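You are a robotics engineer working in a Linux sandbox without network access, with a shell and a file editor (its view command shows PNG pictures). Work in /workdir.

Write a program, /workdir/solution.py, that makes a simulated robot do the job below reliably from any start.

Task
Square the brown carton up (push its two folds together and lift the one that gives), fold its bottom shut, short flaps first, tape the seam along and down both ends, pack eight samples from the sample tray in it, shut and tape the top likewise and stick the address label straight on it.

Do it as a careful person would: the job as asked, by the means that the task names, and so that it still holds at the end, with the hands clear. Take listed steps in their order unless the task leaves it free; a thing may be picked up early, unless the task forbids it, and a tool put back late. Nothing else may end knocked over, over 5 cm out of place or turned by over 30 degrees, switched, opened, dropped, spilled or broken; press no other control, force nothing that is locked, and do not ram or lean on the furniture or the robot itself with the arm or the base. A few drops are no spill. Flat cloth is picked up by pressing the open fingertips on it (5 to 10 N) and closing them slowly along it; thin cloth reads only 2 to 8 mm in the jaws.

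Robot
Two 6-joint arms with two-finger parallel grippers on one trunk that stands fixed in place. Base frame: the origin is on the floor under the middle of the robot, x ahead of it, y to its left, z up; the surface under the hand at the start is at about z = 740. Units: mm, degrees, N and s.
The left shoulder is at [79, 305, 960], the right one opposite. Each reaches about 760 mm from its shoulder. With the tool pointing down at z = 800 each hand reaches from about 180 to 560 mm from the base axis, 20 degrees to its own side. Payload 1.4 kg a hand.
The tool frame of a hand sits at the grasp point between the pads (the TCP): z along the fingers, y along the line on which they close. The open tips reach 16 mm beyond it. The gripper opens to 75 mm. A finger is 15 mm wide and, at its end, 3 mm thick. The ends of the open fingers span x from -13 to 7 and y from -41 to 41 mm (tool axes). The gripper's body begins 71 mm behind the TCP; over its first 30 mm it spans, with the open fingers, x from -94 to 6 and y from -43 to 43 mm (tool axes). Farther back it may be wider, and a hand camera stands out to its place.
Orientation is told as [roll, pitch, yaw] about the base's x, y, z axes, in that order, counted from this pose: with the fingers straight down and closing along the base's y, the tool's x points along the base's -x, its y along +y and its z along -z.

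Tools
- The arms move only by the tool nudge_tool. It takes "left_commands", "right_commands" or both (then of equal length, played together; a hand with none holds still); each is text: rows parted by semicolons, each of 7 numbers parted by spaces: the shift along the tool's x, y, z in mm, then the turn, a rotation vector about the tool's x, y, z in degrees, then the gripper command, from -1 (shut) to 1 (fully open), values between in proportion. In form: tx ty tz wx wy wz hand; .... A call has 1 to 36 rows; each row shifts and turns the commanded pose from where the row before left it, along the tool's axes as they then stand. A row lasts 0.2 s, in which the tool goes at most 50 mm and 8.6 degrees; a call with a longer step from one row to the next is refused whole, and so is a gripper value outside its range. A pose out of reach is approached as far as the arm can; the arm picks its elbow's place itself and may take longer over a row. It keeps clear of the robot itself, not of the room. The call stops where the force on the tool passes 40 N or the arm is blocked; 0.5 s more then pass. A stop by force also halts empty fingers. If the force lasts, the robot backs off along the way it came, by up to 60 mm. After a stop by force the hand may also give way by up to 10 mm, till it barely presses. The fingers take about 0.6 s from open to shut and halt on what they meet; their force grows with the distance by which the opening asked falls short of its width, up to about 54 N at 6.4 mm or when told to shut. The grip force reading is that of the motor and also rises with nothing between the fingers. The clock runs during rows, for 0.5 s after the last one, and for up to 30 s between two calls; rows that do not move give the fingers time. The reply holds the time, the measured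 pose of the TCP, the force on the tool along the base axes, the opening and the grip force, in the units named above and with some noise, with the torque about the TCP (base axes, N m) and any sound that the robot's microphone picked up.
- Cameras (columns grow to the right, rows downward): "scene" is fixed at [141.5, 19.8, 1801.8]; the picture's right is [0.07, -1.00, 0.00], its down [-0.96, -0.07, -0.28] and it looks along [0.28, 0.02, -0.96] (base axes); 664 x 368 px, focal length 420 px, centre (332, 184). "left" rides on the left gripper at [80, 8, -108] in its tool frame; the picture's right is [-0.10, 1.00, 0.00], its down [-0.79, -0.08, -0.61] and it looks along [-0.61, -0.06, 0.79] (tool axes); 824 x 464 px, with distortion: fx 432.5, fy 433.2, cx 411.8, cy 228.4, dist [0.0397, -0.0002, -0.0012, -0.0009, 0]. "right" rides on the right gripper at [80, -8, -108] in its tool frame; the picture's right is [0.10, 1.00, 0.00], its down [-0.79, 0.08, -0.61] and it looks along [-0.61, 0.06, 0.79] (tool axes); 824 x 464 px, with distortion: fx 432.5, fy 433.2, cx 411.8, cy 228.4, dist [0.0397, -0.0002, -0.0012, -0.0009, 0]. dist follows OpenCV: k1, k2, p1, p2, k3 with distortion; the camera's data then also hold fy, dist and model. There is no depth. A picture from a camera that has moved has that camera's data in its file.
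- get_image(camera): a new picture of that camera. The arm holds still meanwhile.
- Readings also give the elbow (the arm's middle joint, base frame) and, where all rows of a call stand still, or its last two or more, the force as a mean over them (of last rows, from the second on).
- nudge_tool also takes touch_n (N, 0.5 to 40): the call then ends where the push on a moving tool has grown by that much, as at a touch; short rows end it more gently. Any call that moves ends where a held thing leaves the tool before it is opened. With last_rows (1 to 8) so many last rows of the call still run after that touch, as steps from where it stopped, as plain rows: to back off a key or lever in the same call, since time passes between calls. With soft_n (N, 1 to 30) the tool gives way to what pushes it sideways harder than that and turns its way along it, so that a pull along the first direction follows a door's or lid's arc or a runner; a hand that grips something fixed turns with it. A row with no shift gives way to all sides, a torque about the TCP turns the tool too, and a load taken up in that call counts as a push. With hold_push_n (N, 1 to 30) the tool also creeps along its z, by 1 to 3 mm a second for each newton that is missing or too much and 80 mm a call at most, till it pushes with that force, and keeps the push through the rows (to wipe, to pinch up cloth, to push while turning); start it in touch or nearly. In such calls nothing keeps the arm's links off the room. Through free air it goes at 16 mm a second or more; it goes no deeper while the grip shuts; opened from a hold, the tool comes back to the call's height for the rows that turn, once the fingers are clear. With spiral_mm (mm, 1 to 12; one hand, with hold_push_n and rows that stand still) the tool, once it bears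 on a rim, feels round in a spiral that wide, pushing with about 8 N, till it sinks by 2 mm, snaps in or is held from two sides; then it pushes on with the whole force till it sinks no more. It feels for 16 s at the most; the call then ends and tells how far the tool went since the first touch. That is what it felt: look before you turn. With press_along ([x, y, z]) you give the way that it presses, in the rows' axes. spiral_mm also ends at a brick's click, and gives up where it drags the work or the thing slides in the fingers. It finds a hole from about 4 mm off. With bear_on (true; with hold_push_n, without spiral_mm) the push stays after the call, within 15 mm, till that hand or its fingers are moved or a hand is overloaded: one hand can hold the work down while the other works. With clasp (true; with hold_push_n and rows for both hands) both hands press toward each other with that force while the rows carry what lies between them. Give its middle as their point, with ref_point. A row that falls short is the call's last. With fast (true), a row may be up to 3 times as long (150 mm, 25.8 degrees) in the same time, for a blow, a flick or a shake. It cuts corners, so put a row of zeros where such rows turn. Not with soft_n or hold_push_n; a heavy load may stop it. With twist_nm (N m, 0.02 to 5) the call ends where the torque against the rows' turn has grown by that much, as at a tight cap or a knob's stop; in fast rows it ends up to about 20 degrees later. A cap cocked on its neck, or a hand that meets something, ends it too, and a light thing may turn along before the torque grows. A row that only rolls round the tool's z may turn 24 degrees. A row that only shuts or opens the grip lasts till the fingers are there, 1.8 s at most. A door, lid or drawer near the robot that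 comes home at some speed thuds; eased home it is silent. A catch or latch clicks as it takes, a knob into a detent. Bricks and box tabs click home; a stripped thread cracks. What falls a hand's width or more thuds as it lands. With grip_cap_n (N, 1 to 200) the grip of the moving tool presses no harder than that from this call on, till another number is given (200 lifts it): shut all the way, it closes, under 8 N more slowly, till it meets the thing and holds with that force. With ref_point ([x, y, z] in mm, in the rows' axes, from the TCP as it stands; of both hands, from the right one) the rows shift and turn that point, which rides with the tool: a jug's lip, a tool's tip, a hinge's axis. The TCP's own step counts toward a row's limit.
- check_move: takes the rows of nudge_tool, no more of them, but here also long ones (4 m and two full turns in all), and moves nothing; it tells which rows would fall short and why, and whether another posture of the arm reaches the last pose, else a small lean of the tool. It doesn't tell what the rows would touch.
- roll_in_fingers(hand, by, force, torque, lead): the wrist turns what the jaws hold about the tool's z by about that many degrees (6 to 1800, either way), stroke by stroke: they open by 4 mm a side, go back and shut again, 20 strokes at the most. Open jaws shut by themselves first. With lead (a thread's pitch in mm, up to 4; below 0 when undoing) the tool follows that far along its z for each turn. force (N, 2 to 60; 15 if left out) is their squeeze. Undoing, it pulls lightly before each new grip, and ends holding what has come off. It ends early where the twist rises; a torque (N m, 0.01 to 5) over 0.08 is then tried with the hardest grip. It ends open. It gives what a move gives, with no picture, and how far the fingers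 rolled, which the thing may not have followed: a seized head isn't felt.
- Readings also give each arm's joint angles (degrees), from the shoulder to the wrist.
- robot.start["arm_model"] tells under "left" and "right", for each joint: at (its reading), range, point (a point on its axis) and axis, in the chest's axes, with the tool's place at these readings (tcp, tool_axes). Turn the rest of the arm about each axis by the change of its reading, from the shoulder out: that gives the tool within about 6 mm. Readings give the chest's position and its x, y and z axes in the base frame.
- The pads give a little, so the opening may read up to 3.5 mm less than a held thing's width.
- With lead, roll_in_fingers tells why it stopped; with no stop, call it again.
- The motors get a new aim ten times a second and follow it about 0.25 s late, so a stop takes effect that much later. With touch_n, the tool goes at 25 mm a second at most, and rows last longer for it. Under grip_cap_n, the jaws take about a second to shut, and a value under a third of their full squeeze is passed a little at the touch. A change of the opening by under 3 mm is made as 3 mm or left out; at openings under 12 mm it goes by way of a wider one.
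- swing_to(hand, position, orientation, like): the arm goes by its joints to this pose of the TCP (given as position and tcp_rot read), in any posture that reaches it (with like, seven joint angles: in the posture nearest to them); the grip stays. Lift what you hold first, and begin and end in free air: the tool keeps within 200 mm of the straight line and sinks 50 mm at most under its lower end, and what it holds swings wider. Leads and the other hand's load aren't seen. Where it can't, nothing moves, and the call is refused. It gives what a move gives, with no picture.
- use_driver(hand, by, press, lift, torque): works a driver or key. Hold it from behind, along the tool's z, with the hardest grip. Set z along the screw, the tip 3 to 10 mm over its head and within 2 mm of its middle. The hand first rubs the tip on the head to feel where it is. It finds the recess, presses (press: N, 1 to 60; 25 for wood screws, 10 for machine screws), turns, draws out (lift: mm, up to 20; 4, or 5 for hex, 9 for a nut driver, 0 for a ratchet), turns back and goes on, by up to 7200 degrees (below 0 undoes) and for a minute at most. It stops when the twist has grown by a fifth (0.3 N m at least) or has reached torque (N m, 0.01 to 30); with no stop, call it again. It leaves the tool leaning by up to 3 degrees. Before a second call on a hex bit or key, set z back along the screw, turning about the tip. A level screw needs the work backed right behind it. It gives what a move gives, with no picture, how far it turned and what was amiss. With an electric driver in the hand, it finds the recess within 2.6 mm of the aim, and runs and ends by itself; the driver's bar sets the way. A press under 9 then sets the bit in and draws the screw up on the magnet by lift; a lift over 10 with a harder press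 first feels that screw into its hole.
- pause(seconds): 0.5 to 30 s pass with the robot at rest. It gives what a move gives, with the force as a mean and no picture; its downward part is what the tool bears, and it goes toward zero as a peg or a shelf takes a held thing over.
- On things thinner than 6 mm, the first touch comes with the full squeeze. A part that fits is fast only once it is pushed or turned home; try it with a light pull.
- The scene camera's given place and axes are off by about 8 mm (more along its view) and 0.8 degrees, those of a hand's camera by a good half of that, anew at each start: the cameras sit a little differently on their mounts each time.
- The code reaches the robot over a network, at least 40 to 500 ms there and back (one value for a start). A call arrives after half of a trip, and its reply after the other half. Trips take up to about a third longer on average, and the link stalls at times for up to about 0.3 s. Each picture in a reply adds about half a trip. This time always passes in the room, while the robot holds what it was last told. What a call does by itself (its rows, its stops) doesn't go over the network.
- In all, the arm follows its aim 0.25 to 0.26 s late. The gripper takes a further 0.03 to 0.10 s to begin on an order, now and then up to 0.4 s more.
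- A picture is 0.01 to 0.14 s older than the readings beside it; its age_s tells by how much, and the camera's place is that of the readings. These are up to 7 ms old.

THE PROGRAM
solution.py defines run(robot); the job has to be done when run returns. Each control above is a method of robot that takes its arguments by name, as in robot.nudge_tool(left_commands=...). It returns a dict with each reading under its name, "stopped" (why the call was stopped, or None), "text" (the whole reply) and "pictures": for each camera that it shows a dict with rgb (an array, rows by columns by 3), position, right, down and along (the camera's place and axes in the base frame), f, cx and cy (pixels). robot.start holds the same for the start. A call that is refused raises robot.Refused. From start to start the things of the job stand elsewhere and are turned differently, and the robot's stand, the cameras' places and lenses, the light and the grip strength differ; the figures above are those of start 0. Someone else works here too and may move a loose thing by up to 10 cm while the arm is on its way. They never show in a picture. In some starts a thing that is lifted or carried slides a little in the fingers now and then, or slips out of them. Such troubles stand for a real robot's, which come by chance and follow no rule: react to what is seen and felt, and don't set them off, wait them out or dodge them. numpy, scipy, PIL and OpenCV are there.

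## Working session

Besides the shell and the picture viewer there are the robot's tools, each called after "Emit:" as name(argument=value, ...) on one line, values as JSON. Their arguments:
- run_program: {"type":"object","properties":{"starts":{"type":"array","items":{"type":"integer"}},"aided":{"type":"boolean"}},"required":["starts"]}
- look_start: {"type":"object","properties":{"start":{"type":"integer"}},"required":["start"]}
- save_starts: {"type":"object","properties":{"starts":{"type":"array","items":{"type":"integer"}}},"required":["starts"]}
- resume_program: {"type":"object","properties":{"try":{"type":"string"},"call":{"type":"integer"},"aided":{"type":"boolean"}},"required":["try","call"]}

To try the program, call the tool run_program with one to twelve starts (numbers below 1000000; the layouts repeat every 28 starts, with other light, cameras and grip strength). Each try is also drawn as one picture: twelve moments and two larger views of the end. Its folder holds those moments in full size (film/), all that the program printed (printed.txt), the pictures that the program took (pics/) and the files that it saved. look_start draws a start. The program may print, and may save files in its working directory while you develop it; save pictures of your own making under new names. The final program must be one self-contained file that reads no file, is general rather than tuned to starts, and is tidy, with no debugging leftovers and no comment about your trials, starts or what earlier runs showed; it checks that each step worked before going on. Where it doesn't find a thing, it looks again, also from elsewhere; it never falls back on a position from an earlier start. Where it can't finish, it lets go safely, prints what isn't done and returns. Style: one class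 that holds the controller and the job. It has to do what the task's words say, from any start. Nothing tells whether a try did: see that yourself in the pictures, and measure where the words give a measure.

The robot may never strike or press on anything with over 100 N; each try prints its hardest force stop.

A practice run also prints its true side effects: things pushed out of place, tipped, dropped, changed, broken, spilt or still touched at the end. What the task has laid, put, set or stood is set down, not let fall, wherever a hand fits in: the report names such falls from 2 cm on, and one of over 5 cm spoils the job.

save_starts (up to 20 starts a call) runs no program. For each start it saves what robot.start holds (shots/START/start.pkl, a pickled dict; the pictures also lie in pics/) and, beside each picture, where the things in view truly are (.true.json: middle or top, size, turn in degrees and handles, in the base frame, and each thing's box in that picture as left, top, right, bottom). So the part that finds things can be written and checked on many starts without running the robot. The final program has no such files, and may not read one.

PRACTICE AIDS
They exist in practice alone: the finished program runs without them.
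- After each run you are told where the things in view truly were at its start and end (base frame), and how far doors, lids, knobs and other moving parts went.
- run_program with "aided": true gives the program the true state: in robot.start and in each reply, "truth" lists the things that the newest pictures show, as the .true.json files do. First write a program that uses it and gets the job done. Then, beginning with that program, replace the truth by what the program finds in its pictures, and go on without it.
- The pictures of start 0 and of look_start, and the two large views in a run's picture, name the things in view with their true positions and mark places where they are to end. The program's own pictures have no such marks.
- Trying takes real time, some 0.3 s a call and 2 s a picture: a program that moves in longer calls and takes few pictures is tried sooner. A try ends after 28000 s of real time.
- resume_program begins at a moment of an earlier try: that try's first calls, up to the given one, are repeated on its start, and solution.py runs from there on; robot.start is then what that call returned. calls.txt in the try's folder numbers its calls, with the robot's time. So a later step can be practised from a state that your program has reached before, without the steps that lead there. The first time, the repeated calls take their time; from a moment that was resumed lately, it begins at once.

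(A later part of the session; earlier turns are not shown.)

```bash
cd /workdir; cat src/d_ctl.py src/e_see.py
```

```text
HOME = vec(0, 5, 95, 70, 90, 0)
SURVEY = np.array([
    (5, 25, 60, 70, 120, -100), (25, 40, 70, 65, 95, -95), (30, -5, 145, 40, 145, -90), (45, 0, 140, -5, 130, -95),
    (15, 0, 135, -55, 30, -85), (15, 25, 130, -45, 140, 85), (-25, 10, 105, 10, 35, -35), (10, 30, 85, 30, 35, -65),
    (30, 0, 120, 50, 40, -5), (-25, 0, 140, 10, 35, 45), (10, 35, 100, 10, 25, 105), (10, 45, 80, 55, 20, 95),
    (-25, 0, 110, 80, 40, 110), (40, 5, 105, 75, 95, 70), (25, 30, 80, 65, 125, 75), (25, 30, 70, 40, 105, 40)], float)


class Packer:
    """The controller and the job. A step that cannot be done raises RuntimeError."""

    def __init__(self, robot):
        self.robot = robot
        self.reply = robot.start
        self.heard = ''
        self.errors = {camera: np.zeros(len(ERROR_SIZES)) for camera in CAMERAS}
        self.sent = {hand: solve(hand, *self.reading(hand)) for hand in HANDS}
        self.goal = {hand: self.posture(hand, self.sent[hand], 75) for hand in HANDS}
        self.grip = dict.fromkeys(HANDS, 75)
        self.load = dict.fromkeys(HANDS)
        self.balance = {camera: np.ones(3) for camera in CAMERAS}
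        self.carton = self.seen = self.things = self.stray = self.trays = self.gun_place = None
        self.tries, self.delivered, self.flaws = 0, False, []
        self.mounts = {'scene': (robot.start['pictures']['scene']['position'],
                                 camera_axes(robot.start['pictures']['scene']))}
        for hand in HANDS:
            (p, R), shot = self.reading(hand), robot.start['pictures'][hand]
            self.mounts[hand] = R.T @ (shot['position'] - p), R.T @ camera_axes(shot)

    # Moving the arms

    def reading(self, hand):
        roll, pitch, yaw = self.reply[hand + '_tcp_rot']
        return vec(*self.reply[hand + '_position']), rz(yaw) @ ry(pitch) @ rx(roll) @ DOWN

    def where(self, hand, at=TIP):
        """The true place of a point of the tool, and the tool's axes."""
        q = solve(hand, *self.reading(hand))
        p, R = place(hand, q + GIVE * STIFFNESS * np.radians(q - self.sent[hand]), self.errors[hand])
        return p + R @ at, R

    def lag(self, hand):
        """How far the tool is from its goal. A goal with a force is met only where something bears that force."""
        goal = self.goal[hand]
        return self.where(hand, goal.at)[0] - goal.p - goal.R @ goal.at

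    def opening(self, hand):
        return self.reply[hand + '_grip_width']

    def posture(self, hand, q, grip=None):
        p, R = place(hand, q, self.errors[hand])
        return pose(p + R @ TIP, R, grip)

    def joints(self, hand, goal):
        """The readings that put the tool at a goal. Beyond a joint's range, its place counts for more than its turn."""
        errors, base = self.errors[hand], BASE[hand]
        tilt = rotation([*errors[9:11], 0])
        q = solve(hand, base + tilt.T @ (goal.p - base - errors[6:9]), tilt.T @ goal.R) - errors[:6]
        q -= sag(hand, q)
        if np.all((LOW < q) & (q < HIGH)):
            return q

        def fault(angles):
            p, R = place(hand, angles, errors)
            return np.r_[3 * (p - goal.p + (R - goal.R) @ goal.at), turn_of(R @ goal.R.T)]
        return least_squares(fault, np.clip(q, LOW + 1, HIGH - 1), bounds=(LOW, HIGH), ftol=1e-3, max_nfev=15).x

    def command(self, hand, goal):
        """The angles to ask of the soft joints, so that they reach a goal under its force and the hand's load."""
        q = self.joints(hand, goal)
        p, R, points, axes = chain(hand, q)
        moments = np.cross(p + R @ goal.at - points, goal.force)
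        if self.load[hand]:
            moments += np.cross(p + R @ self.load[hand].middle - points, self.load[hand].weight * Z)
        return np.clip(q + (axes * moments).sum(1) / 1000 * (np.degrees(1 / STIFFNESS) + GIVE), LOW - 1, HIGH + 1)

    def note(self, reply):
        self.reply = reply
        self.heard += ' '.join(line for line in reply['text'].splitlines() if line.startswith('heard'))

    def wait(self, seconds):
        self.note(self.robot.pause(seconds=seconds))

    def anchor(self, hand, q):
        """Go to a posture by an absolute move, so that the pose from which the rows count is known."""
        p, R, _, _ = chain(hand, q)
        M = R @ DOWN
        angles = [bearing((M[2, 2], M[2, 1])), -np.degrees(np.arcsin(M[2, 0])), bearing(M[:, 0])]
        self.note(self.robot.swing_to(hand=hand, position=p.tolist(), orientation=vec(*angles).tolist(),
                                      like=np.insert(q, 2, 0).tolist()))
        self.sent[hand], self.goal[hand] = q, self.posture(hand, q)

    def play(self, paths, **options):
        """Play a list of goals for each hand, a row or more for each goal."""
        rows = {hand: [] for hand in paths}
        for k in range(max(map(len, paths.values()))):
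            ends, count = {}, 0
            for hand, path in paths.items():
                goal = self.goal[hand] = path[min(k, len(path) - 1)]
                self.grip[hand] = self.grip[hand] if goal.grip is None else goal.grip
                ends[hand] = self.command(hand, goal)
                step = row(hand, self.sent[hand], ends[hand])
                count = max(count, norm(step[:3]) / 42, norm(step[3:]) / 7.5)
            for hand, end in ends.items():
                angles = np.linspace(self.sent[hand], end, int(count) + 2)
                rows[hand] += [' '.join(f'{v:.4f}' for v in (*row(hand, a, b), self.grip[hand] / 37.5 - 1))
                               for a, b in zip(angles, angles[1:])]
                self.sent[hand] = end
        for k in range(0, max(map(len, rows.values())), 36):
            self.note(self.robot.nudge_tool(**{hand + '_commands': ';'.join(rows[hand][k:k + 36]) for hand in rows},
                                            **options))
            trouble = self.reply['stopped'] or ' '.join(key for key in self.reply if 'out of reach' in key)
            if trouble:
                for hand in paths:
                    self.sent[hand] = solve(hand, *self.reading(hand))
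                    self.goal[hand] = self.posture(hand, self.sent[hand])
                raise RuntimeError(trouble)

    def move(self, step=20, turn=6, cap=None, **goals):
        """Go straight through each hand's goal or list of goals, by at most `step` mm and `turn` degrees a row."""
        lists = {hand: [self.goal[hand]] + (way if isinstance(way, list) else [way]) for hand, way in goals.items()}
        paths = {hand: [] for hand in goals}
        for k in range(1, min(map(len, lists.values()))):
            legs = {hand: way[k - 1:k + 1] for hand, way in lists.items()}
            count = max(max(norm(b.p - a.p + (b.R - a.R) @ b.at) / step, norm(turn_of(a.R.T @ b.R)) / turn,
                            norm(b.force - a.force) / 3) for a, b in legs.values())
            for hand, (a, b) in legs.items():
                paths[hand] += [between(a, b, t) for t in shares(count)]
        self.play(paths, **({'grip_cap_n': cap} if cap else {}))

    def jaws(self, hand, opening, cap=None):
        """Set the jaws where the hand stands; tells how far open they stay."""
        self.move(cap=cap, **{hand: [altered(self.goal[hand], grip=opening)] * 4})
        return self.opening(hand)

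    def both(self, goal, stations, **options):
        """Move both hands through goal(hand, *station) for each station."""
        self.move(**{hand: [goal(hand, *station) for station in stations] for hand in HANDS}, **options)

    def lack(self, hand, goal, heights=LABEL_HEIGHT + 15):
        """How far the hand and its load would have to rise to be clear of all that is on the table."""
        points = np.vstack(hand_bodies(self.grip[hand]) + ([self.load[hand].points] if self.load[hand] else []))
        points = goal.p + points @ goal.R.T
        if self.carton:
            axes = rz(self.carton.heading)
            corners, local = np.vstack(carton_shape(self.carton)) @ axes, points @ axes
            away = norm((local - np.clip(local, corners.min(0), corners.max(0)))[:, :2])
            heights = np.maximum(heights, corners[:, 2].max() + 18 - 8 * np.maximum(away - 22, 0))
        return max(0, np.max(heights - points[:, 2]))

    def travel(self, **goals):
        """Swing the hands to goals in free air, over whatever is in the way."""
        ends = {hand: (self.joints(hand, self.goal[hand]), self.joints(hand, goal)) for hand, goal in goals.items()}
        count = int(max(abs(b - a).max() for a, b in ends.values()) / 5) + 3
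        paths = {}
        for hand, goal in goals.items():
            way = [self.posture(hand, q) for q in np.linspace(*ends[hand], count)]
            lack = np.array([self.lack(hand, station) for station in way])
            lack = np.max([lack, np.r_[lack[1:], 0], np.r_[0, lack[:-1]]], axis=0)
            lift = np.minimum(np.maximum.accumulate(lack), np.maximum.accumulate(lack[::-1])[::-1])
            paths[hand] = [shifted(station, rise * Z, grip=goal.grip if k else None)
                           for k, (station, rise) in enumerate(zip(way, lift))] + [way[-1]]
        self.move(step=40, turn=7, **paths)

    def park(self, *hands):
        self.travel(**{hand: self.posture(hand, HOME) for hand in hands})

    def lift_off(self, hand):
        self.move(step=10, **{hand: [shifted(self.goal[hand]), shifted(self.goal[hand], 30 * Z)]})

    def let_go(self, hand, opening, back):
        self.jaws(hand, opening)
        self.move(step=12, **{hand: shifted(self.goal[hand], back=back)})

    def take(self, hand, load):
        """Grip a thing from above, if it still lies where it was seen, and lift it."""
        self.travel(**{hand: shifted(load.home, 70 * Z)})
        if load.name in THINGS:
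            seen, agreed = fit([self.look(hand)], *THINGS[load.name][:2], load.place, vec(10, 10, 5))
            expect(agreed > 0.4 and norm(seen - load.place) < 7, f'the {load.name} is not where it was')
        self.move(step=12, **{hand: load.home})
        expect(abs(self.jaws(hand, 0, load.squeeze) - load.width) < 5, f'the fingers missed the {load.name}')
        self.load[hand] = load
        self.move(step=15, **{hand: shifted(load.home, load.lift * Z, grip=0)})
        self.check_hold(hand)

    def holds(self, hand):
        return self.load[hand] and self.opening(hand) > self.load[hand].width - 5

    def check_hold(self, hand):
        expect(self.holds(hand), f'the {self.load[hand].name} slipped out of the fingers')

    def put_back(self, hand):
        home = self.load[hand].home
        self.travel(**{hand: shifted(home, self.load[hand].lift * Z, grip=0)})
        self.move(**{hand: shifted(home, 25 * Z, grip=0)})
        self.move(step=5, **{hand: shifted(home, 2 * Z, grip=0)})
        self.load[hand] = None
        self.move(**{hand: shifted(home, 2 * Z, grip=0)})
        self.let_go(hand, home.grip - 8, 45)

    def back_off(self):
        """Stop pushing, lift both hands off the work, and put back what they carry."""
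        self.load = {hand: self.load[hand] if self.holds(hand) else None for hand in HANDS}
        grips = {hand: 0 if self.load[hand] else min(self.opening(hand) + 8, 75) for hand in HANDS}
        self.move(**{hand: [shifted(self.goal[hand], grip=grips[hand])] * 4 for hand in HANDS})
        for hand in HANDS:
            self.park(hand)
            self.anchor(hand, HOME)
        for hand in HANDS:
            if self.load[hand] and self.load[hand].home:
                self.put_back(hand)

    # Seeing

    def look(self, camera):
        shot = self.robot.get_image(camera=camera)['pictures'][camera]
        lens = np.array([[shot['f'], 0, shot['cx'] - 0.5], [0, shot.get('fy', shot['f']), shot['cy'] - 0.5], [0, 0, 1]])
        rgb = np.ascontiguousarray(shot['rgb'], np.uint8)
        rgb, inside = (cv2.undistort(picture, lens, vec(*shot.get('dist', [0] * 5)))
                       for picture in (rgb, np.full(rgb.shape[:2], 255, np.uint8)))
        view = Record(camera=camera, rgb=rgb, given_lens=lens, balance=self.balance[camera], shades={})
        if camera in HANDS:
            shift, turn = self.mounts[camera]
            R = camera_axes(shot) @ turn.T
            view.q = solve(camera, shot['position'] - R @ shift, R)
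        self.seat(view)
        parts = [part for hand in HANDS for part in self.arm_shape(hand)[:3 if hand == camera else None]]
        hidden = cover(view, [part for part in parts if np.mean((part - view.centre) @ view.axes[:, 2]) > 30])
        view.free = cv2.dilate(hidden | (inside < 255), np.ones((11, 11), np.uint8)) == 0
        return view

    def arm_shape(self, hand):
        p, R = self.where(hand, NONE)
        joints = chain(hand, solve(hand, p, R))[2]
        return ([p + body @ R.T for body in hand_bodies(self.opening(hand))]
                + [np.vstack([end + block(*[(-30, 30)] * 3) for end in joints[k:k + 2]]) for k in (1, 2, 3)])

    def seat(self, view):
        """Set the true place of a view's camera from the errors found."""
        errors, (shift, turn) = self.errors[view.camera], self.mounts[view.camera]
        p, R = place(view.camera, view.q, errors) if view.camera in HANDS else (errors[6:9], rotation(errors[:3]))
        view.centre = p + (R if view.camera in HANDS else np.eye(3)) @ (shift + turn @ errors[11:14])
        view.axes = R @ turn @ rotation(errors[14:17])
        view.lens = view.given_lens * vec(1 + errors[17] / 100, 1 + errors[17] / 100, 1)

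    def vantage(self, hand, target, distance, slope, around=0):
        """A goal from which the hand's camera looks down at a target, which shows above the open fingers."""
        slope = max(slope, np.degrees(np.arccos(min(1, (norm((target - BASE[hand])[:2]) - 110) / distance))))
        R = rz(outward(hand, target) - SIDE[hand] * around) @ ry(slope - 66) @ DOWN
        return pose(target, R, 0 if self.load[hand] else 75, self.mounts[hand][0] + distance * ry(-24) @ Z)

    def survey(self):
        """Look over the table from many postures, to find the robot's own errors and the things of the job."""
        views = []
        for hand in HANDS:
            self.anchor(hand, HOME)
        for last, q in zip([HOME, *SURVEY], [*SURVEY, HOME]):
            self.play({hand: [self.posture(hand, last + t * (q - last)) for t in shares(abs(q - last).max() / 6)]
                       for hand in HANDS})
            views += [self.look(hand) for hand in HANDS]
        views.append(self.look('scene'))
        self.calibrate(views, [], (30, 15, 8, 4, 2, 1, 0.6, 0.6))
        self.balance_colours(views)
        for looks in (((75, -25), (70, 30)), ((60, 0), (80, 50)), ((55, -40), (65, 15))):
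            found = self.find_things(views)
            targets = {'left': np.mean(found['sample'] or [vec(450, 350, 0)], axis=0),
                       'right': np.mean(found['label'] + found['gun'] or [vec(450, -350, 0)], axis=0)}
            for slope, around in looks:
                self.travel(**{hand: self.vantage(hand, vec(*targets[hand][:2], SAMPLE_TOP), 300, slope, around)
                               for hand in HANDS})
                views += [self.look(hand) for hand in HANDS]
            for scales in ((4, 2, 1), (2, 1, 0.6)):
                found = self.find_things(views)
                self.calibrate(views, [(name, numbers) for name in found for numbers in found[name]], scales)
            found = self.find_things(views)
            if all(found.values()) and len(found['sample']) >= 8:
                break
        else:
            raise RuntimeError('I do not find the carton, the tape gun, the label and eight samples')
        self.things = found
        self.gun_place = gun = found['gun'][0]
        self.carton = self.seen = flat_carton(*found['carton'][0])
        self.trays = {'left': tray_under(views, np.mean(found['sample'], axis=0)),
                      'right': np.vstack([tray_under(views, gun), gun[:2] + block(range(-150, 151, 10), (-72, 72))])}

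    def find_things(self, views):
        """The flat carton, the gun, the label on its feeder and the samples that are not packed yet."""
        found = {'carton': [] if self.carton else spot(views, 'carton')[:1]}
        for name in ('gun', 'label'):
            found[name] = [place for place in spot(views, name) if self.by_tray('right', place)][:1]
        caps = spot(views, 'sample', 14, 0.65 if self.trays else 0.4)
        found['sample'] = [cap for cap in caps if self.by_tray('left', cap) and not self.packed(cap)
                           and all(norm(cap[:2] - gun[:2]) > 170 for gun in found['gun'])][:8]
        return found

    def by_tray(self, hand, place):
        return not self.trays or norm(self.trays[hand] - place[:2]).min() < 160

    def packed(self, cap):
        return self.carton and np.all(abs((cap - self.carton.middle) @ rz(self.carton.heading))[:2] < (LONG, WIDE))

    def look_around(self):
        """Find the carton and the loose things anew, from other places at each try."""
        def over_tray(hand, t):
            rim = self.trays[hand] - BASE[hand][:2]
            far = np.interp(t, (0, 1), (norm(rim).min(), norm(rim).max()))
            return self.vantage(hand, vec(*BASE[hand][:2] + far * unit(rim.mean(0)), SAMPLE_TOP), 320,
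                                np.interp(far, (270, 590), (85, 54)), 20 * sin(120 * self.tries))
        wide, views = self.find_carton(), []
        for t in (0.05, 0.25, 0.45, 0.65):
            self.travel(**{hand: over_tray(hand, t) for hand in HANDS})
            views += [self.look(hand) for hand in HANDS]
        self.things = self.find_things(views)
        self.stray = next(filter(None, map(self.find_stray, [views, [self.look('scene')], *zip(wide)])), None)

    def find_stray(self, views):
        """A sample that has fallen over or away from the tray: it shows as red that belongs to nothing else."""
        level = PLAN + (SAMPLE_TOP - 15) * Z
        reds = [point for point in level[share(views, 'red', level) > 0.3]
                if point[1] > self.trays['right'][:, 1].max() and not self.packed(point)
                and all(norm((point - cap)[:2]) > 40 for cap in self.things['sample'])]
        crowds = [np.sum(norm(reds - point) < 20) for point in reds]
        return spot_stray(views, reds[np.argmax(crowds)], self.trays['left']) if max(crowds, default=0) > 3 else None

    def thing(self, name, rank=0):
        """Where a thing lies; of several, the one of this rank by distance from the left arm."""
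        found = sorted(self.things[name], key=lambda place: norm((place - BASE['left'])[:2]))
        expect(found, f'I find no {name}')
        return found[min(rank, len(found) - 1)]

    def calibrate(self, views, things, scales):
        """Find the errors of the arms and cameras at which the views agree with each other and with known shapes."""
        rows, count = matches(views), len(CAMERAS) * len(ERROR_SIZES)

        def shapes(x):
            return [THINGS[name][1](*numbers + 10 * change)
                    for (name, numbers), change in zip(things, x[count:].reshape(-1, 3))]

        def fault(x):
            self.errors = dict(zip(CAMERAS, x[:count].reshape(len(CAMERAS), -1) * ERROR_SIZES))
            for view in views:
                self.seat(view)
            return np.concatenate([misses(views, near)] + [gaps(*pair) / 2 for pair in zip(rims, shapes(x))])
        x = np.r_[np.ravel([self.errors[camera] / ERROR_SIZES for camera in CAMERAS]), np.zeros(3 * len(things))]
        for scale in scales:
            near = rows[abs(misses(views, rows)) < 4 * scale]
            rims = [outlines(views, bodies, THINGS[name][0], int(2 + 4 * scale))
                    for (name, _), bodies in zip(things, shapes(x))]
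            x = improve(fault, x, scale)
            fault(x)
        self.goal = {hand: self.posture(hand, self.sent[hand]) for hand in HANDS}

    def balance_colours(self, views):
        """Scale each camera's colours so that the carton, the brownest wide thing before the robot, looks alike."""
        points = block(range(260, 580, 10), range(-200, 200, 10), (TABLE,))
        for camera, balance in self.balance.items():
            tints = np.vstack([
                np.column_stack([pick(plane, project(view, points)) for plane in cv2.split(view.rgb)])
                [pick(view.free, project(view, points)) == 1] for view in views if view.camera == camera])
            tints = tints[(tints[:, 0] > 90) & (tints[:, 0] < 1.55 * tints[:, 1])]
            tints /= tints[:, :1]
            brown = np.median(tints[tints[:, 2] < np.percentile(tints[:, 2], 30)], axis=0)
            balance[:] = vec(1, 0.78, 0.51) / brown

    def view_carton(self, slope=42, around=10):
        middle = np.vstack(carton_shape(self.carton)).mean(0)
        self.travel(**{hand: self.vantage(hand, middle + 30 * SIDE[hand] * Y, 380, slope, around) for hand in HANDS})
        return [self.look(camera) for camera in CAMERAS]

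    def find_carton(self, **changes):
        """See whether the carton is as expected or still as last seen, and where; if neither, look from elsewhere."""
        hoped = self.carton = altered(self.carton, **changes)
        guesses = [hoped, altered(self.seen, middle=hoped.middle), altered(hoped, upper=self.seen.upper)]
        offsets = [NONE] + [rz(a) @ X * far for far in (45, 95) for a in range(0, 360, 45)]
        views = self.view_carton(48, 35) if self.tries else []
        for slope, around in ((42, 10), (48, 25), (36, -10)):
            views, best = views + self.view_carton(slope, around), 0.55
            for turn, offset in product((0, 35, -35), offsets):
                for guess in guesses:
                    carton, agreed = fit_carton(views, guess, offset, turn)
                    if agreed > best + 0.04:
                        found, best = carton, agreed
                if best > 0.75 - abs(turn) / 350:
                    break
            if best > 0.55:
                self.carton = self.seen = found
                return views
        raise RuntimeError('the carton does not show as it should')
```

```bash
cd /workdir; cat src/a_math.py src/b_shapes.py
```

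```text
"""Squares, tapes, packs and labels a carton with two arms. Units: mm, degrees, N and s."""
from contextlib import contextmanager, suppress
from functools import partial
from itertools import combinations, product
from types import SimpleNamespace as Record

import cv2
import numpy as np
from scipy.optimize import least_squares

HANDS = ('left', 'right')
CAMERAS = (*HANDS, 'scene')
SIDE = {'left': 1, 'right': -1}
BASE = {hand: np.array([60, 300 * SIDE[hand], 960.0]) for hand in HANDS}
X, Y, Z = np.eye(3)
NONE = np.zeros(3)

# The arms: joint ranges, link lengths and weights (N), stiffness of the motors (N m/rad),
# and the give (degrees per N m) and play (degrees) of the gears, which the readings leave out.
LOW = np.array([-148, -88, 42, -86, 3, -116.0])
HIGH = np.array([173, 118, 162, 85.5, 177, 116.0])
UPPER, FORE, CRANK = 264.0, np.hypot(245, 60), np.degrees(np.arctan2(60, 245))
WEIGHTS = np.array([0, 11.8, 8.8, 4.4, 3.4, 6.9])
STIFFNESS = np.array([300, 300, 300, 14, 12.5, 12])
GIVE = np.array([0, 0.045, 0.045, 0.42, 0.5, 0])
PLAY = np.array([0, 0, 0, 0.15, 0.16, 0])
DOWN = np.diag([-1.0, 1.0, -1.0])
WRIST = np.array([-44, 0, -166.3])
TIP = np.array([0, 0, 16.0])


def vec(*parts):
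    return np.array(parts, float)


def norm(v):
    return np.linalg.norm(v, axis=-1)


def unit(v):
    return v / (norm(v)[..., None] + 1e-12)


def sin(a):
    return np.sin(np.radians(a))


def cos(a):
    return np.cos(np.radians(a))


def bearing(v):
    return np.degrees(np.arctan2(v[1], v[0]))


def wrap(a, period=360):
    return (a + period / 2) % period - period / 2


def rx(a):
    return np.array([[1, 0, 0], [0, cos(a), -sin(a)], [0, sin(a), cos(a)]])


def ry(a):
    return np.array([[cos(a), 0, sin(a)], [0, 1, 0], [-sin(a), 0, cos(a)]])


def rz(a):
    return np.array([[cos(a), -sin(a), 0], [sin(a), cos(a), 0], [0, 0, 1]])


def rotation(turn):
    return cv2.Rodrigues(np.radians(np.asarray(turn, float)))[0]


def turn_of(R):
    return np.degrees(cv2.Rodrigues(R)[0].ravel())


def chain(hand, q):
    """The TCP, the tool's axes, and a point on and the direction of each joint's axis."""
    side = SIDE[hand]
    swing = rz(-side * q[0])
    shoulder = BASE[hand] + 20 * swing[:, 0]
    elbow = shoulder + swing @ ry(q[1]) @ vec(0, 0, UPPER)
    cuff = elbow + swing @ ry(q[1] + q[2] - 90) @ vec(245, 0, 60)
    bent = swing @ ry(q[1] + q[2] + q[3] - 180)
    wrist = cuff - 74 * bent[:, 2]
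    R = bent @ rx(side * (q[4] - 90)) @ rz(side * q[5]) @ DOWN
    points = np.array([BASE[hand], shoulder, elbow, cuff, wrist, wrist])
    axes = np.array([-side * Z, *[swing[:, 1]] * 3, side * bent[:, 0], -side * R[:, 2]])
    return wrist - R @ WRIST, R, points, axes


def solve(hand, p, R):
    """The joint angles for a pose of the TCP, whatever their ranges."""
    side = SIDE[hand]
    wrist = p + R @ WRIST - BASE[hand]
    M = rz(-bearing(wrist)) @ R @ DOWN
    pitch = bearing((M[2, 2], M[0, 2]))
    out, up = norm(wrist[:2]) - 20 + 74 * sin(pitch), wrist[2] + 74 * cos(pitch)
    bend = np.degrees(np.arccos(np.clip((out ** 2 + up ** 2 - UPPER ** 2 - FORE ** 2) / (2 * UPPER * FORE), -1, 1)))
    lean = bearing((up, out)) - bearing((UPPER + FORE * cos(bend), FORE * sin(bend)))
    return vec(-side * bearing(wrist), lean, bend + CRANK, pitch + 180 - lean - bend - CRANK,
               90 - side * np.degrees(np.arcsin(np.clip(M[1, 2], -1, 1))), side * bearing((M[1, 1], M[1, 0])))


def sag(hand, q):
    """How far the arm's weight turns each joint beyond its reading."""
    _, R, points, axes = chain(hand, q)
    middles = np.vstack([(points[:3] + points[1:4]) / 2, points[4] + 40 * SIDE[hand] * axes[4], points[4],
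                         points[4] + 70 * R[:, 2]])
    torque = np.array([axes[j] @ np.cross(WEIGHTS[j:] @ (middles[j:] - points[j]), -Z) for j in range(6)]) / 1000
    return GIVE * torque + PLAY * np.tanh(torque / 0.05)


def place(hand, q, errors):
    """Where the tool truly is at the readings q, for an arm with these errors (see ERROR_SIZES)."""
    p, R, points, _ = chain(hand, q + sag(hand, q) + errors[:6])
    tilt = rotation([*errors[9:11], 0])
    return points[0] + errors[6:9] + tilt @ (p - points[0]), tilt @ R


def pose(point, R, grip=None, at=TIP, force=NONE):
    """A goal: the tool's point `at` lies at `point` and pushes there with `force`; `grip` is the opening."""
    return Record(p=point - R @ at, R=R, grip=grip, at=at, force=force)


def shifted(goal, shift=NONE, back=0, grip=None):
    """The same goal without its force, moved by `shift` and drawn back along the fingers."""
    return pose(goal.p + shift + goal.R @ (goal.at - back * Z), goal.R, goal.grip if grip is None else grip, goal.at)


def between(a, b, t):
    start, end = a.p + a.R @ b.at, b.p + b.R @ b.at
    return pose(start + t * (end - start), a.R @ rotation(t * turn_of(a.R.T @ b.R)), b.grip, b.at,
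                a.force + t * (b.force - a.force))


def shares(count):
    """Even steps up to 1, at least `count` of them."""
    return np.linspace(0, 1, int(count) + 2)[1:]


def row(hand, a, b):
    """The shift and turn along the tool's axes from one set of joint angles to another."""
    (p, R, _, _), (next_p, next_R, _, _) = chain(hand, a), chain(hand, b)
    return np.r_[R.T @ (next_p - p), turn_of(R.T @ next_R)]


def inward(hand, lean):
    """A hand that points down and toward the other one, with its camera on the outside."""
    return rx(-SIDE[hand] * lean) @ rz(-90 * SIDE[hand]) @ DOWN


def outward(hand, point):
    """The heading of a point as seen from an arm's base."""
    return bearing(point - BASE[hand])


def expect(fine, trouble):
    if not fine:
        raise RuntimeError(trouble)


def altered(record, **changes):
    return Record(**{**vars(record), **changes})


def block(*spans):
    return np.array(list(product(*spans)), float)


def drum(x, y, radius, heights):
    return np.array([[x + radius * cos(a), y + radius * sin(a), z] for a in range(0, 360, 15) for z in heights])


def hand_bodies(opening):
    """Two fingers, the gripper's body, its motor and the camera, as convex bodies in the tool's frame."""
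    finger = np.vstack([block((-6, 6), (0, 3), (16,)), block((-44, 7), (0, 16), (-42,)),
                        block((-92, 7), (0, 21), (-58, -71))]) + opening / 2 * Y
    return [finger, finger * vec(1, -1, 1), block((-94, 6), (-43, 43), (-71, -101)),
            block((-73, -15), (-29, 29), (-101, -195)), block((72, 104), (-24, 24), (-103, -135))]


def crowding(goal):
    """How far the hand's camera would come too near to the robot's trunk."""
    camera = goal.p + hand_bodies(0)[-1] @ goal.R.T
    return max(0, np.minimum(180 - camera[:, 0], 876 - camera[:, 2]).max())


TABLE, SAMPLE_TOP, LABEL_HEIGHT, GUN_HEIGHT = 740.0, 791.0, 820.0, 774.0
# The carton: half its inner length and width, half its height between the long flaps' creases, a flap, the board.
LONG, WIDE, TALL, FLAP, BOARD = 110.0, 75.0, 56.5, 75.0, 3.5
# The tape gun as it lies, from its middle, with x toward its roller.
HANDLE, ROLLER, GUN_GRIP = vec(-55, -17, 0), vec(140, -50, 0), ry(-15) @ DOWN
# Where the fingers pinch a long flap: its side, the place along it and above its crease, and their slope.
RIGHT_FLAP, LEFT_FLAP = Record(side=-1, along=-82, up=36, slope=60), Record(side=1, along=-87, up=40, slope=72)
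MID_FLAP, BENT_FLAP = Record(side=-1, along=0, up=42, slope=15), Record(side=-1, along=-84, up=40, slope=55)
# How the hands clasp the carton to tip it: the point on its left side, the tool's point that bears there (the heels
# of the fingers or their tips), the hand's lean, opening and push, and the x at which the carton is set down.
HEELS = vec(-92, 0, -58)
ONTO_TOP = Record(point=vec(-39, LONG + BOARD, 50), at=HEELS, lean=38, grip=12, force=16, x=410)
ONTO_END = Record(point=vec(-64, WIDE + BOARD, 26), at=HEELS, lean=38, grip=12, force=16, x=465)
ONTO_BOTTOM = Record(point=vec(-36, WIDE + BOARD, 0), at=vec(-5, 0, 16), lean=47, grip=50, force=7.5, x=419)
# Where samples go, three on each short flap and two between them: the side of the seam, the fingers' tilt as they
# grip, enter and end, and the rank by distance of the sample that suits this tilt.
END_SLOTS = [Record(side=side, tilt=40, enter=36, end=42, rank=-1) for side in (-1, 1)]
END_SLOTS.append(Record(side=0, tilt=19, enter=11, end=22, rank=2))
MID_SLOTS = [Record(side=side, tilt=0, enter=0, end=0, rank=0) for side in (-1, 1)]


def laid(bodies, x, y, z, heading):
    return [vec(x, y, z) + body @ rz(heading).T for body in bodies]


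def cap_shape(x, y, heading=0):
    return laid([drum(0, 0, 22.6, (-9.5, 0))], x, y, SAMPLE_TOP, heading)


def label_shape(x, y, heading, z=LABEL_HEIGHT):
    return laid([block((-57, 57), (-38, 38), (0,))], x, y, z, heading)


def gun_shape(x, y, heading):
    """The gun's red parts: its handle and the hub of its roll."""
    return laid([block((-151, -26), (-27.5, -6.5), (-15, 15)), drum(36, 9, 37.3, (25,))], x, y, GUN_HEIGHT, heading)


def boards(corner, upper, lower):
    """The carton about its middle, x along its length. Its flaps' angles go: right, far end, left, near end."""
    corners = block((-1, 1), (-1, 1))[[0, 2, 3, 1]] @ [LONG * X, WIDE * rz(corner) @ X]
    parts = []
    for k, ends in enumerate(np.stack([corners, np.roll(corners, -1, 0)], 1)):
        along = unit(ends[1] - ends[0])
        out = np.cross(along, Z)
        middle, half = ends.mean(0) + BOARD / 2 * out, norm(ends[1] - ends[0]) / 2
        parts.append(middle + block((-half, half), (-BOARD / 2, BOARD / 2), (-TALL, TALL)) @ [along, out, Z])
        for up, angle in ((Z, upper[k]), (-Z, lower[k])):
            axes = [along, cos(angle) * out + sin(angle) * up, cos(angle) * up - sin(angle) * out]
            parts.append(middle + (TALL - k % 2 * BOARD) * up
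                         + block((2 - half, half - 2), (-BOARD / 2, BOARD / 2), (0, FLAP)) @ axes)
    return parts


def carton_shape(carton):
    """The carton as it rests on the table: on its lower 'flaps', on a long 'side' or on an 'end'."""
    attitude = {'flaps': np.eye(3), 'side': rx(90), 'end': ry(90) @ rz(90 - carton.corner)}[carton.on]
    parts = np.array(boards(carton.corner, carton.upper, carton.lower)) @ attitude.T
    return laid(parts, *carton.middle[:2], TABLE - parts[..., 2].min(), carton.heading)


def on_flap(carton, hold, grip, down=0):
    M = rz(carton.heading)
    flap = M @ rx(hold.side * carton.upper[1 + hold.side])
    crease = carton.middle + M @ (vec(hold.along, 0, TALL - down) + hold.side * WIDE * rz(carton.corner) @ X)
    return pose(crease + flap @ vec(0, hold.side * BOARD / 2, hold.up), flap @ ry(-hold.slope) @ DOWN, grip)


def flat_carton(x, y, heading):
    return Record(middle=vec(x, y, TABLE), heading=heading, corner=2, on='side', upper=np.zeros(4), lower=np.zeros(4))


def flat_shape(x, y, heading):
    return carton_shape(flat_carton(x, y, heading))
```

```bash
cd /workdir; cat src/f_square.py src/g_shut.py src/h_tape.py
```

```text
    # Squaring and turning the carton

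    def corridor(self, x):
        """The right and left bounds of the free table between the trays, for a carton at this x."""
        return [SIDE[hand] * np.min(SIDE[hand] * rim[:, 1] + 2 * np.maximum(abs(rim[:, 0] - x) - 135, 0))
                for hand, rim in sorted(self.trays.items(), reverse=True)]

    def spot_near(self, x, y, room=145):
        """A place for the carton's middle, with so much room to either tray."""
        right, left = self.corridor(x)
        return vec(x, np.clip(y, right + room, left - room), self.carton.middle[2])

    def line_up(self):
        """Slide the flat carton to where both hands have room at its folds."""
        def room(middle):
            right, left = self.corridor(middle[0])
            folds = {hand: middle[:2] + (0, 185 * SIDE[hand]) for hand in HANDS}
            least = min(left - middle[1] - 158, middle[1] - right - 158, norm(roll - folds['right']) - 78, 42,
                        *[norm(self.trays[hand] - folds[hand]).min() for hand in HANDS])
            return least - abs(middle - 450 * X).sum() / 20
        roll = gun_shape(*self.thing('gun'))[1].mean(0)[:2]
        spot = max(block(range(410, 491, 10), range(-150, 131, 2), (TABLE,)), key=room)
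        for _ in range(4):
            self.find_carton()
            start, turn = self.carton.middle, self.carton.heading + 90
            if abs(turn) < 3 and norm((start - spot)[:2] * (0.5, 1)) < 9:
                return

            def under(hand, t):
                offset = vec(np.clip((430 - start[0]) / 2, -42, 48), 110 * SIDE[hand], 0)
                return (start + t * (spot - start) + rz(turn * (1 - t)) @ offset) * (1, 1, 0)

            def drag(hand, t, height, force=0, pull=0):
                way = under(hand, t + 0.1) - under(hand, t)
                return pose(under(hand, t) + (TABLE + height) * Z, rz(turn * (1 - t)) @ ry(-12) @ DOWN, 30,
                            vec(3, 0, 16), pull * way / max(norm(way), 0.5) - force * Z)
            self.travel(**{hand: drag(hand, 0, 40) for hand in HANDS})
            self.both(drag, [(0, 10), (0, 10, 7), *[(t, 10, 7, 3) for t in shares(5)], (1, 15), (1, 40)], step=8)
        raise RuntimeError('the flat carton does not slide into place')

    def squeeze(self, raised):
        """Push the folds together, lift the right one, and hold it past square till the creases have set."""
        M, side, start = rz(self.carton.heading + 90), SIDE.get, self.carton.corner
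        fold = self.carton.middle * vec(1, 1, 0) + M @ vec(-10, LONG + WIDE * cos(start), TABLE)
        floor = dict.fromkeys(HANDS, 0 if start < 10 else 2)

        def tip(hand, y, z, lean=20, force=NONE):
            return pose(fold + M @ vec(0, y, z + floor[hand]), M @ rx(-side(hand) * lean) @ DOWN, 0,
                        vec(-2, -3 * side(hand), 16), M @ force)

        def beside(hand, z, force=0):
            return tip(hand, side(hand) * (LONG + WIDE + 9) - LONG - WIDE, z, 16 + 4 * side(hand), -force * Z)

        def pushing(hand, corner, force, slide=0, gap=0):
            if hand == 'left':
                return tip(hand, max(gap, 0) - slide, 2 + max(gap, 0), 20 + corner / 10, -force * Y)
            notch = vec(0, -2 * LONG - (2 * WIDE + gap) * cos(corner), (2 * WIDE + gap) * sin(corner))
            return tip(hand, notch[1] - slide, notch[2] + BOARD + raised, np.interp(corner, (70, 110), (20, 10)),
                       -force * unit(notch))
        if start < 10:
            self.travel(**{hand: beside(hand, 30) for hand in HANDS})
            self.both(beside, [(0,), (-1, 6)], step=6)
            floor = {hand: self.where(hand, self.goal[hand].at)[0][2] - TABLE for hand in HANDS}
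            self.move(left=beside('left', 3), right=beside('right', 8.5 + raised))
            self.both(pushing, [(2, 2), (3.2, 10)], step=4)
        else:
            self.travel(left=pushing('left', start, 0, 0, 15), right=pushing('right', start, 0, 20, 15))
            self.both(pushing, [(start, 0), (start, 4)], step=4)
        for station in ((5, 19), (8, 25), (20, 15), (35, 12)):
            if station[0] > start:
                expect(self.clasps(), 'a finger slid off its fold')
                self.both(pushing, [station], step=8)
        if start < 10 and (self.lag('left') - self.lag('right'))[1] > 6:
            self.both(pushing, [(20, 12), (5, 12), (2, 1)], step=6)
            raise RuntimeError('neither fold gives')
        right, left = self.corridor(fold[0])
        slide = np.clip(fold[1] - LONG - (left + right) / 2, 20, 70) * (start < 10)
        self.carton = altered(self.carton, middle=fold + M @ vec(10, -LONG - slide - 5, 0), corner=86)
        rest = [(50, 10, slide / 3), (65, 8, slide * 2 / 3), (80, 7, slide), (90, 6, slide), (100, 4, slide, -2)]
        self.both(pushing, [station for station in rest if station[0] > start], step=8)
        self.move(left=[tip('left', 15 - slide, 20, 30), tip('left', 40 - slide, 190, 30), tip('left', 190, 190, 0)])
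        self.move(right=[pushing('right', corner, 0, slide, -2) for corner in (110, 120, 128, 134, 139)], step=8)
        self.wait(25)
        self.move(right=[pushing('right', corner, 0, slide, 4) for corner in range(130, 60, -10)], step=6)
        self.move(right=shifted(self.goal['right'], 40 * Z))

    def clasps(self):
        """Whether something between the hands bears their push."""
        felt = self.reply['left_force'][1] - self.reply['right_force'][1]
        return felt > 0.45 * (self.goal['right'].force - self.goal['left'].force)[1]

    def square_up(self):
        if self.carton.corner < 10:
            self.line_up()
        if self.carton.corner < 82:
            self.squeeze(2 * sin(120 * self.tries) - 0.3)
            self.find_carton()
        expect(abs(self.carton.corner - 90) < 10 + 5 * self.tries, 'the carton does not stay square')

    def tip_over(self, hold, **then):
        """Clasp the carton between both hands and tip it a quarter turn away from the robot."""
        before = self.carton
        if before.on == then['on']:
            return
        start, turn, spot = before.middle, wrap(before.heading, 90), self.spot_near(hold.x, 0)
        corners = (np.vstack(carton_shape(before)) - start) @ rz(turn)

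        def middle(t, above=0):
            point = (1 - t) * (start + hold.point) + t * (spot + ry(90) @ hold.point) - ry(90 * t) @ hold.point
            return vec(*point[:2], TABLE + above - np.min(corners @ ry(90 * t)[2]))

        def clasp(hand, t, above, gap=0, force=hold.force):
            M = rz(turn * (1 - t)) @ ry(90 * t)
            return pose(middle(t, above) + M @ ((hold.point + gap * Y) * (1, SIDE[hand], 1)),
                        M @ ry(-66) @ inward(hand, hold.lean), hold.grip, hold.at, -SIDE[hand] * force * M @ Y)
        self.travel(**{hand: clasp(hand, 0, 25, 42, 0) for hand in HANDS})
        self.both(clasp, [(0, 0, 12, 0), (0, 0, 0, 0), (0, 0)], step=10)
        self.carton = altered(before, middle=middle(1), **then)
        t, above = 0, 0
        for leg in np.array_split(np.linspace(0, 1, 16), 5):
            if not self.clasps():
                break
            t, above = leg[-1], 10
            self.both(clasp, [(share, above) for share in leg], step=15)
        else:
            above = -2
            self.both(clasp, [(t, above)], step=4)
        self.both(clasp, [(t, above, 0, 0), (t, above + 2, 8, 0), (t, above + 35, 42, 0)], step=8)
        self.find_carton()
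        expect(self.carton.on == then['on'], 'the carton did not tip over')

    # Folding the flaps

    def on_carton(self, along, across, up):
        """A point counted from the middle of the seam, at the height of the long flaps' creases."""
        return self.carton.middle + rz(self.carton.heading) @ vec(along, across, TALL + up)

    def fold_short_flaps(self, deepest):
        """Bend both short flaps well past level till their creases have set, as they will spring back."""
        def push(hand, angle):
            point = self.on_carton(SIDE[hand] * (LONG - 52 * sin(angle) + 4 * cos(angle)), 0,
                                   52 * cos(angle) + 4 * sin(angle) - BOARD)
            lean = np.interp(angle, (110, 140, 175), (38, 25, 3))
            return pose(point, rz(self.carton.heading - 90) @ ry(-5) @ inward(hand, lean), 0, vec(-3, 0, 16))
        self.travel(**{hand: shifted(push(hand, -30), back=25) for hand in HANDS})
        self.carton = altered(self.carton, upper=self.carton.upper * (1, 0, 1, 0) + (0, 85, 0, 85))
        self.both(push, np.linspace([-30], [deepest], 20))
        self.wait(25)
        self.both(push, np.linspace([deepest], [30], 14))
        self.find_carton()
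        expect(min(self.carton.upper[1::2]) > 55, 'a short flap does not stay folded')

    @contextmanager
    def pinching(self, hold):
        """Hold a long flap in the right hand for a while, then look what has become of the carton."""
        goal = on_flap(self.carton, hold, np.interp(self.carton.upper[1 + hold.side], (10, 40), (54, 37)))
        self.travel(left=self.posture('left', HOME), right=shifted(goal, back=65))
        try:
            self.move(step=12, right=goal)
            expect(1 < self.jaws('right', 0, 30) < 7, 'the fingers missed the flap')
            yield partial(self.lead, hold)
        finally:
            self.let_go('right', 19, 60)
        self.find_carton()

    def lead(self, hold, angle=None, down=-1.5, **changes):
        """Bend the pinched flap to an angle, or slide the carton by it to another middle and heading."""
        start = self.carton
        end = self.carton = altered(start, upper=start.upper.copy(), **changes)
        if angle is not None:
            end.upper[1 + hold.side] = angle
        ways = {name: vars(end)[name] - vars(start)[name] for name in ('middle', 'heading', 'upper')}
        states = [altered(start, **{name: vars(start)[name] + t * way for name, way in ways.items()})
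                  for t in shares(max(abs(ways['heading']), *abs(ways['upper'])) / 3.5)]
        self.move(step=8, right=[on_flap(state, hold, 0, down) for state in states])
        expect(self.opening('right') > 1, 'the flap slipped out of the fingers')

    def bring(self, hold, middle, heading, within=9):
        """Slide the carton by a flap to a place and heading, unless it is there."""
        for slack in within * vec(1, 1.4, 1.8, 2.5):
            if norm((middle - self.carton.middle)[:2]) < slack and abs(heading - self.carton.heading) < slack / 3:
                return
            with self.pinching(hold) as lead:
                lead(middle=middle, heading=heading)
        raise RuntimeError('the carton does not slide into place')

    def crease(self, lead):
        """Hold a long flap bent till its crease has set, and ease it back to where it will rest."""
        lead(78, 3)
        self.wait(20)
        lead(43, 0)

    def fold_right_flap(self):
        """Fold the first long flap, while the left hand holds the short ones down out of its way."""
        def hold_down(along, up):
            return pose(self.on_carton(along, 22, up), rz(self.carton.heading) @ ry(45) @ DOWN, 0)
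        if self.carton.upper[0] < 28:
            with self.pinching(RIGHT_FLAP) as lead:
                lead(0, middle=self.spot_near(440, -35), heading=70)
                self.travel(left=hold_down(0, 110))
                self.move(step=10, left=[hold_down(-52, 50), hold_down(-52, -8)])
                lead(48, 3)
                self.move(step=15, left=[hold_down(-30, 15), hold_down(20, 110)])
                self.park('left')
                lead(heading=25, down=0)
                self.crease(lead)
                lead(middle=self.spot_near(480, -35), heading=62)
        expect(self.carton.upper[0] > 28, 'a long flap does not stay folded')

    def fold_left_flap(self):
        if self.carton.upper[2] < 28:
            self.bring(BENT_FLAP, self.spot_near(480, -35), 62, 18)
            with self.pinching(LEFT_FLAP) as lead:
                self.crease(lead)
        expect(self.carton.upper[2] > 28, 'a long flap does not stay folded')

    # Taping

    def gun_pitch(self):
        """How far the gun's nose has tipped down in the fingers, from how the edges of its handle converge."""
        def handle(aside, up, heading, pitch):
            axes = R @ GUN_GRIP.T @ ry(pitch) @ rz(heading)
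            return [p + block((-90, -15), (aside - 10.5, aside + 10.5), (up + 15,)) @ axes.T]
        view = self.look('right')
        p, R = place('right', view.q, self.errors['right'])
        numbers, agreed = fit([view], 'red', handle, np.zeros(4), vec(10, 10, 10, 30), 50)
        return numbers[3] if agreed > 0.5 and numbers[3] > 2.5 else 0

    def take_gun(self):
        """Carry the gun over the carton and see how it sits in the fingers. It will go back to its first place."""
        def at_handle(x, y, heading):
            return pose(vec(x, y, GUN_HEIGHT - 1) + rz(heading) @ HANDLE, rz(heading) @ gun.grip, 60, NONE)
        gun = Record(name='gun', place=self.thing('gun'), grip=GUN_GRIP, width=21, squeeze=200, lift=200, weight=4.6,
                     middle=(vec(10, 0, -6) - HANDLE) @ GUN_GRIP,
                     points=(block(range(-150, 151, 50), (-62, 62), (-29, 29)) - HANDLE) @ GUN_GRIP)
        gun.home = at_handle(*gun.place)
        self.take('right', gun)
        self.travel(right=self.roller(150, 95, 60))
        pitch = self.gun_pitch()
        gun.grip = ry(-pitch) @ GUN_GRIP
        gun.home, self.things['gun'] = at_handle(*self.gun_place), [self.gun_place]
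        expect(pitch < 12, 'the gun has slid in the fingers')

    def roller(self, along, up, tilt, push=0, press=0):
        """A goal for the gun's roller, with the handle raised by `tilt` toward the near end."""
        M, grip = rz(self.carton.heading), self.load['right'].grip
        return pose(self.on_carton(along, 0, BOARD + up), M @ ry(tilt) @ rx(90) @ grip, 0, (ROLLER - HANDLE) @ grip,
                    M @ vec(push, 0, -press))

    def roll(self, *stations):
        self.move(step=5, turn=2, right=[self.roller(*station) for station in stations])
        self.check_hold('right')

    def press(self, along, across, force):
        """Press on the shut carton with the left fingertips."""
        goal = pose(self.on_carton(along, across, BOARD), rz(self.carton.heading) @ ry(-5) @ inward('left', 30), 0,
                    vec(5, 0, 16))
        self.travel(left=shifted(goal, 30 * Z))
        self.move(step=8, left=[goal, altered(goal, force=-force * Z)])

    def hold_shut(self):
        """Press both long flaps down with the open left fingers."""
        force = 19 if self.carton.upper[0] < 65 else 11

        def at(angle):
            return pose(self.on_carton(-70, 0, 56 * cos(angle) + 2), rz(self.carton.heading - 26) @ ry(-45) @ DOWN,
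                        min(75, 2.2 * (WIDE - 54 * sin(angle))), vec(5, 0, 16),
                        -np.interp(angle, (42, 90), (0, force)) * Z)
        self.travel(left=shifted(at(0), vec(-70, 110, 30)))
        self.move(left=shifted(at(0), 20 * Z))
        self.move(step=6, left=[at(angle) for angle in range(30, 91, 5)])
        self.carton = altered(self.carton, upper=np.full(4, 90.0))

    def roll_tape(self):
        """Roll up the far end, along the seam and down the near end, and tilt the blade into the tape there."""
        self.heard = ''
        self.roll((150, 30, 64), (142, -50, 74), (126, -54, 77), (126, -54, 77, -7), (125, -40, 76, -7, -1),
                  (125, -25, 72, -7, -1), (125, -8, 68, -6, -1))
        expect('rip' in self.heard or self.tries, 'the tape does not take on the far end')
        self.roll((124, 0, 66, -4), (119, 11, 64, -2, 1), (108, 13, 62, -1, 2), (92, 12, 60, -1, 6),
                  (72, 12, 60, -1, 10))
        if (self.lag('right') @ rz(self.carton.heading))[0] > 15:
            self.roll((100, 12, 60), (95, 25, 60, -1), (85, 12, 60, -1, 4), (72, 12, 60, -1, 10))
        self.lift_off('left')
        self.move(left=shifted(self.goal['left'], vec(-40, 170, 30)))
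        self.roll((20, 12, 58, -1, 10), (-40, 12, 52, -1, 10), (-95, 12, 48, -1, 10))
        self.press(40, 42, 14)
        self.heard = ''
        self.roll((-106, 12, 45, -1, 7), (-110, 12, 44, -1))
        for down in (15, 21, 28):
            self.roll((-135, 14, 42, -1), (-135, -down, 40), (-123, -down, 38), (-123, -down - 1, 38, 4),
                      (-124, -36, 38, 6, 1))
            if self.lag('right')[2] < 20:
                break
        self.roll((-125, -52, 38, 7, 1))
        snaps = self.heard.count('snap')
        for tilt in range(44, 61, 4):
            self.roll((-125, -52, tilt, 6, 1))
            if self.heard.count('snap') > snaps:
                break
        self.move(step=10, right=[self.roller(-165, -45, tilt), self.roller(-165, 50, 45)])
        expect('snap' in self.heard or self.tries, 'the tape does not part at the blade')

    def tape_gaps(self):
        """How many stretches of the seam and of the two ends show no tape."""
        views, M = self.find_carton(), rz(self.carton.heading)
        self.travel(left=self.vantage('left', self.on_carton(LONG, 0, -30), 250, 50, 90))
        views.append(self.look('left'))
        spots = [(self.on_carton(along, 0, BOARD), Z) for along in np.linspace(-96, 96, 8)]
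        spots += [(self.on_carton(end * (LONG + BOARD), 0, -down), end * M[:, 0])
                  for end in (-1, 1) for down in (9, 27, 46)]
        return sum(tape_depth(views, *spot, M[:, 1]) < 0.02 for spot in spots)

    def tape(self, x):
        """Tape the upper seam, with the carton at this x, where the gun reaches both its ends."""
        middle = self.spot_near(x, -48, 125)
        if self.carton.upper[0] < 65:
            self.bring(BENT_FLAP, middle, outward('right', middle - 147 * rz(18) @ Y))
        elif not self.tape_gaps() and min(self.carton.upper[::2]) > 80:
            return
        self.park('left')
        self.take_gun()
        self.hold_shut()
        self.roll_tape()
        self.lift_off('left')
        self.park('left')
        self.put_back('right')
        gaps = self.tape_gaps()
        expect(min(self.carton.upper[::2]) > 80, 'the tape does not hold the flaps')
        self.insist(not gaps, 'the tape has a gap')
```

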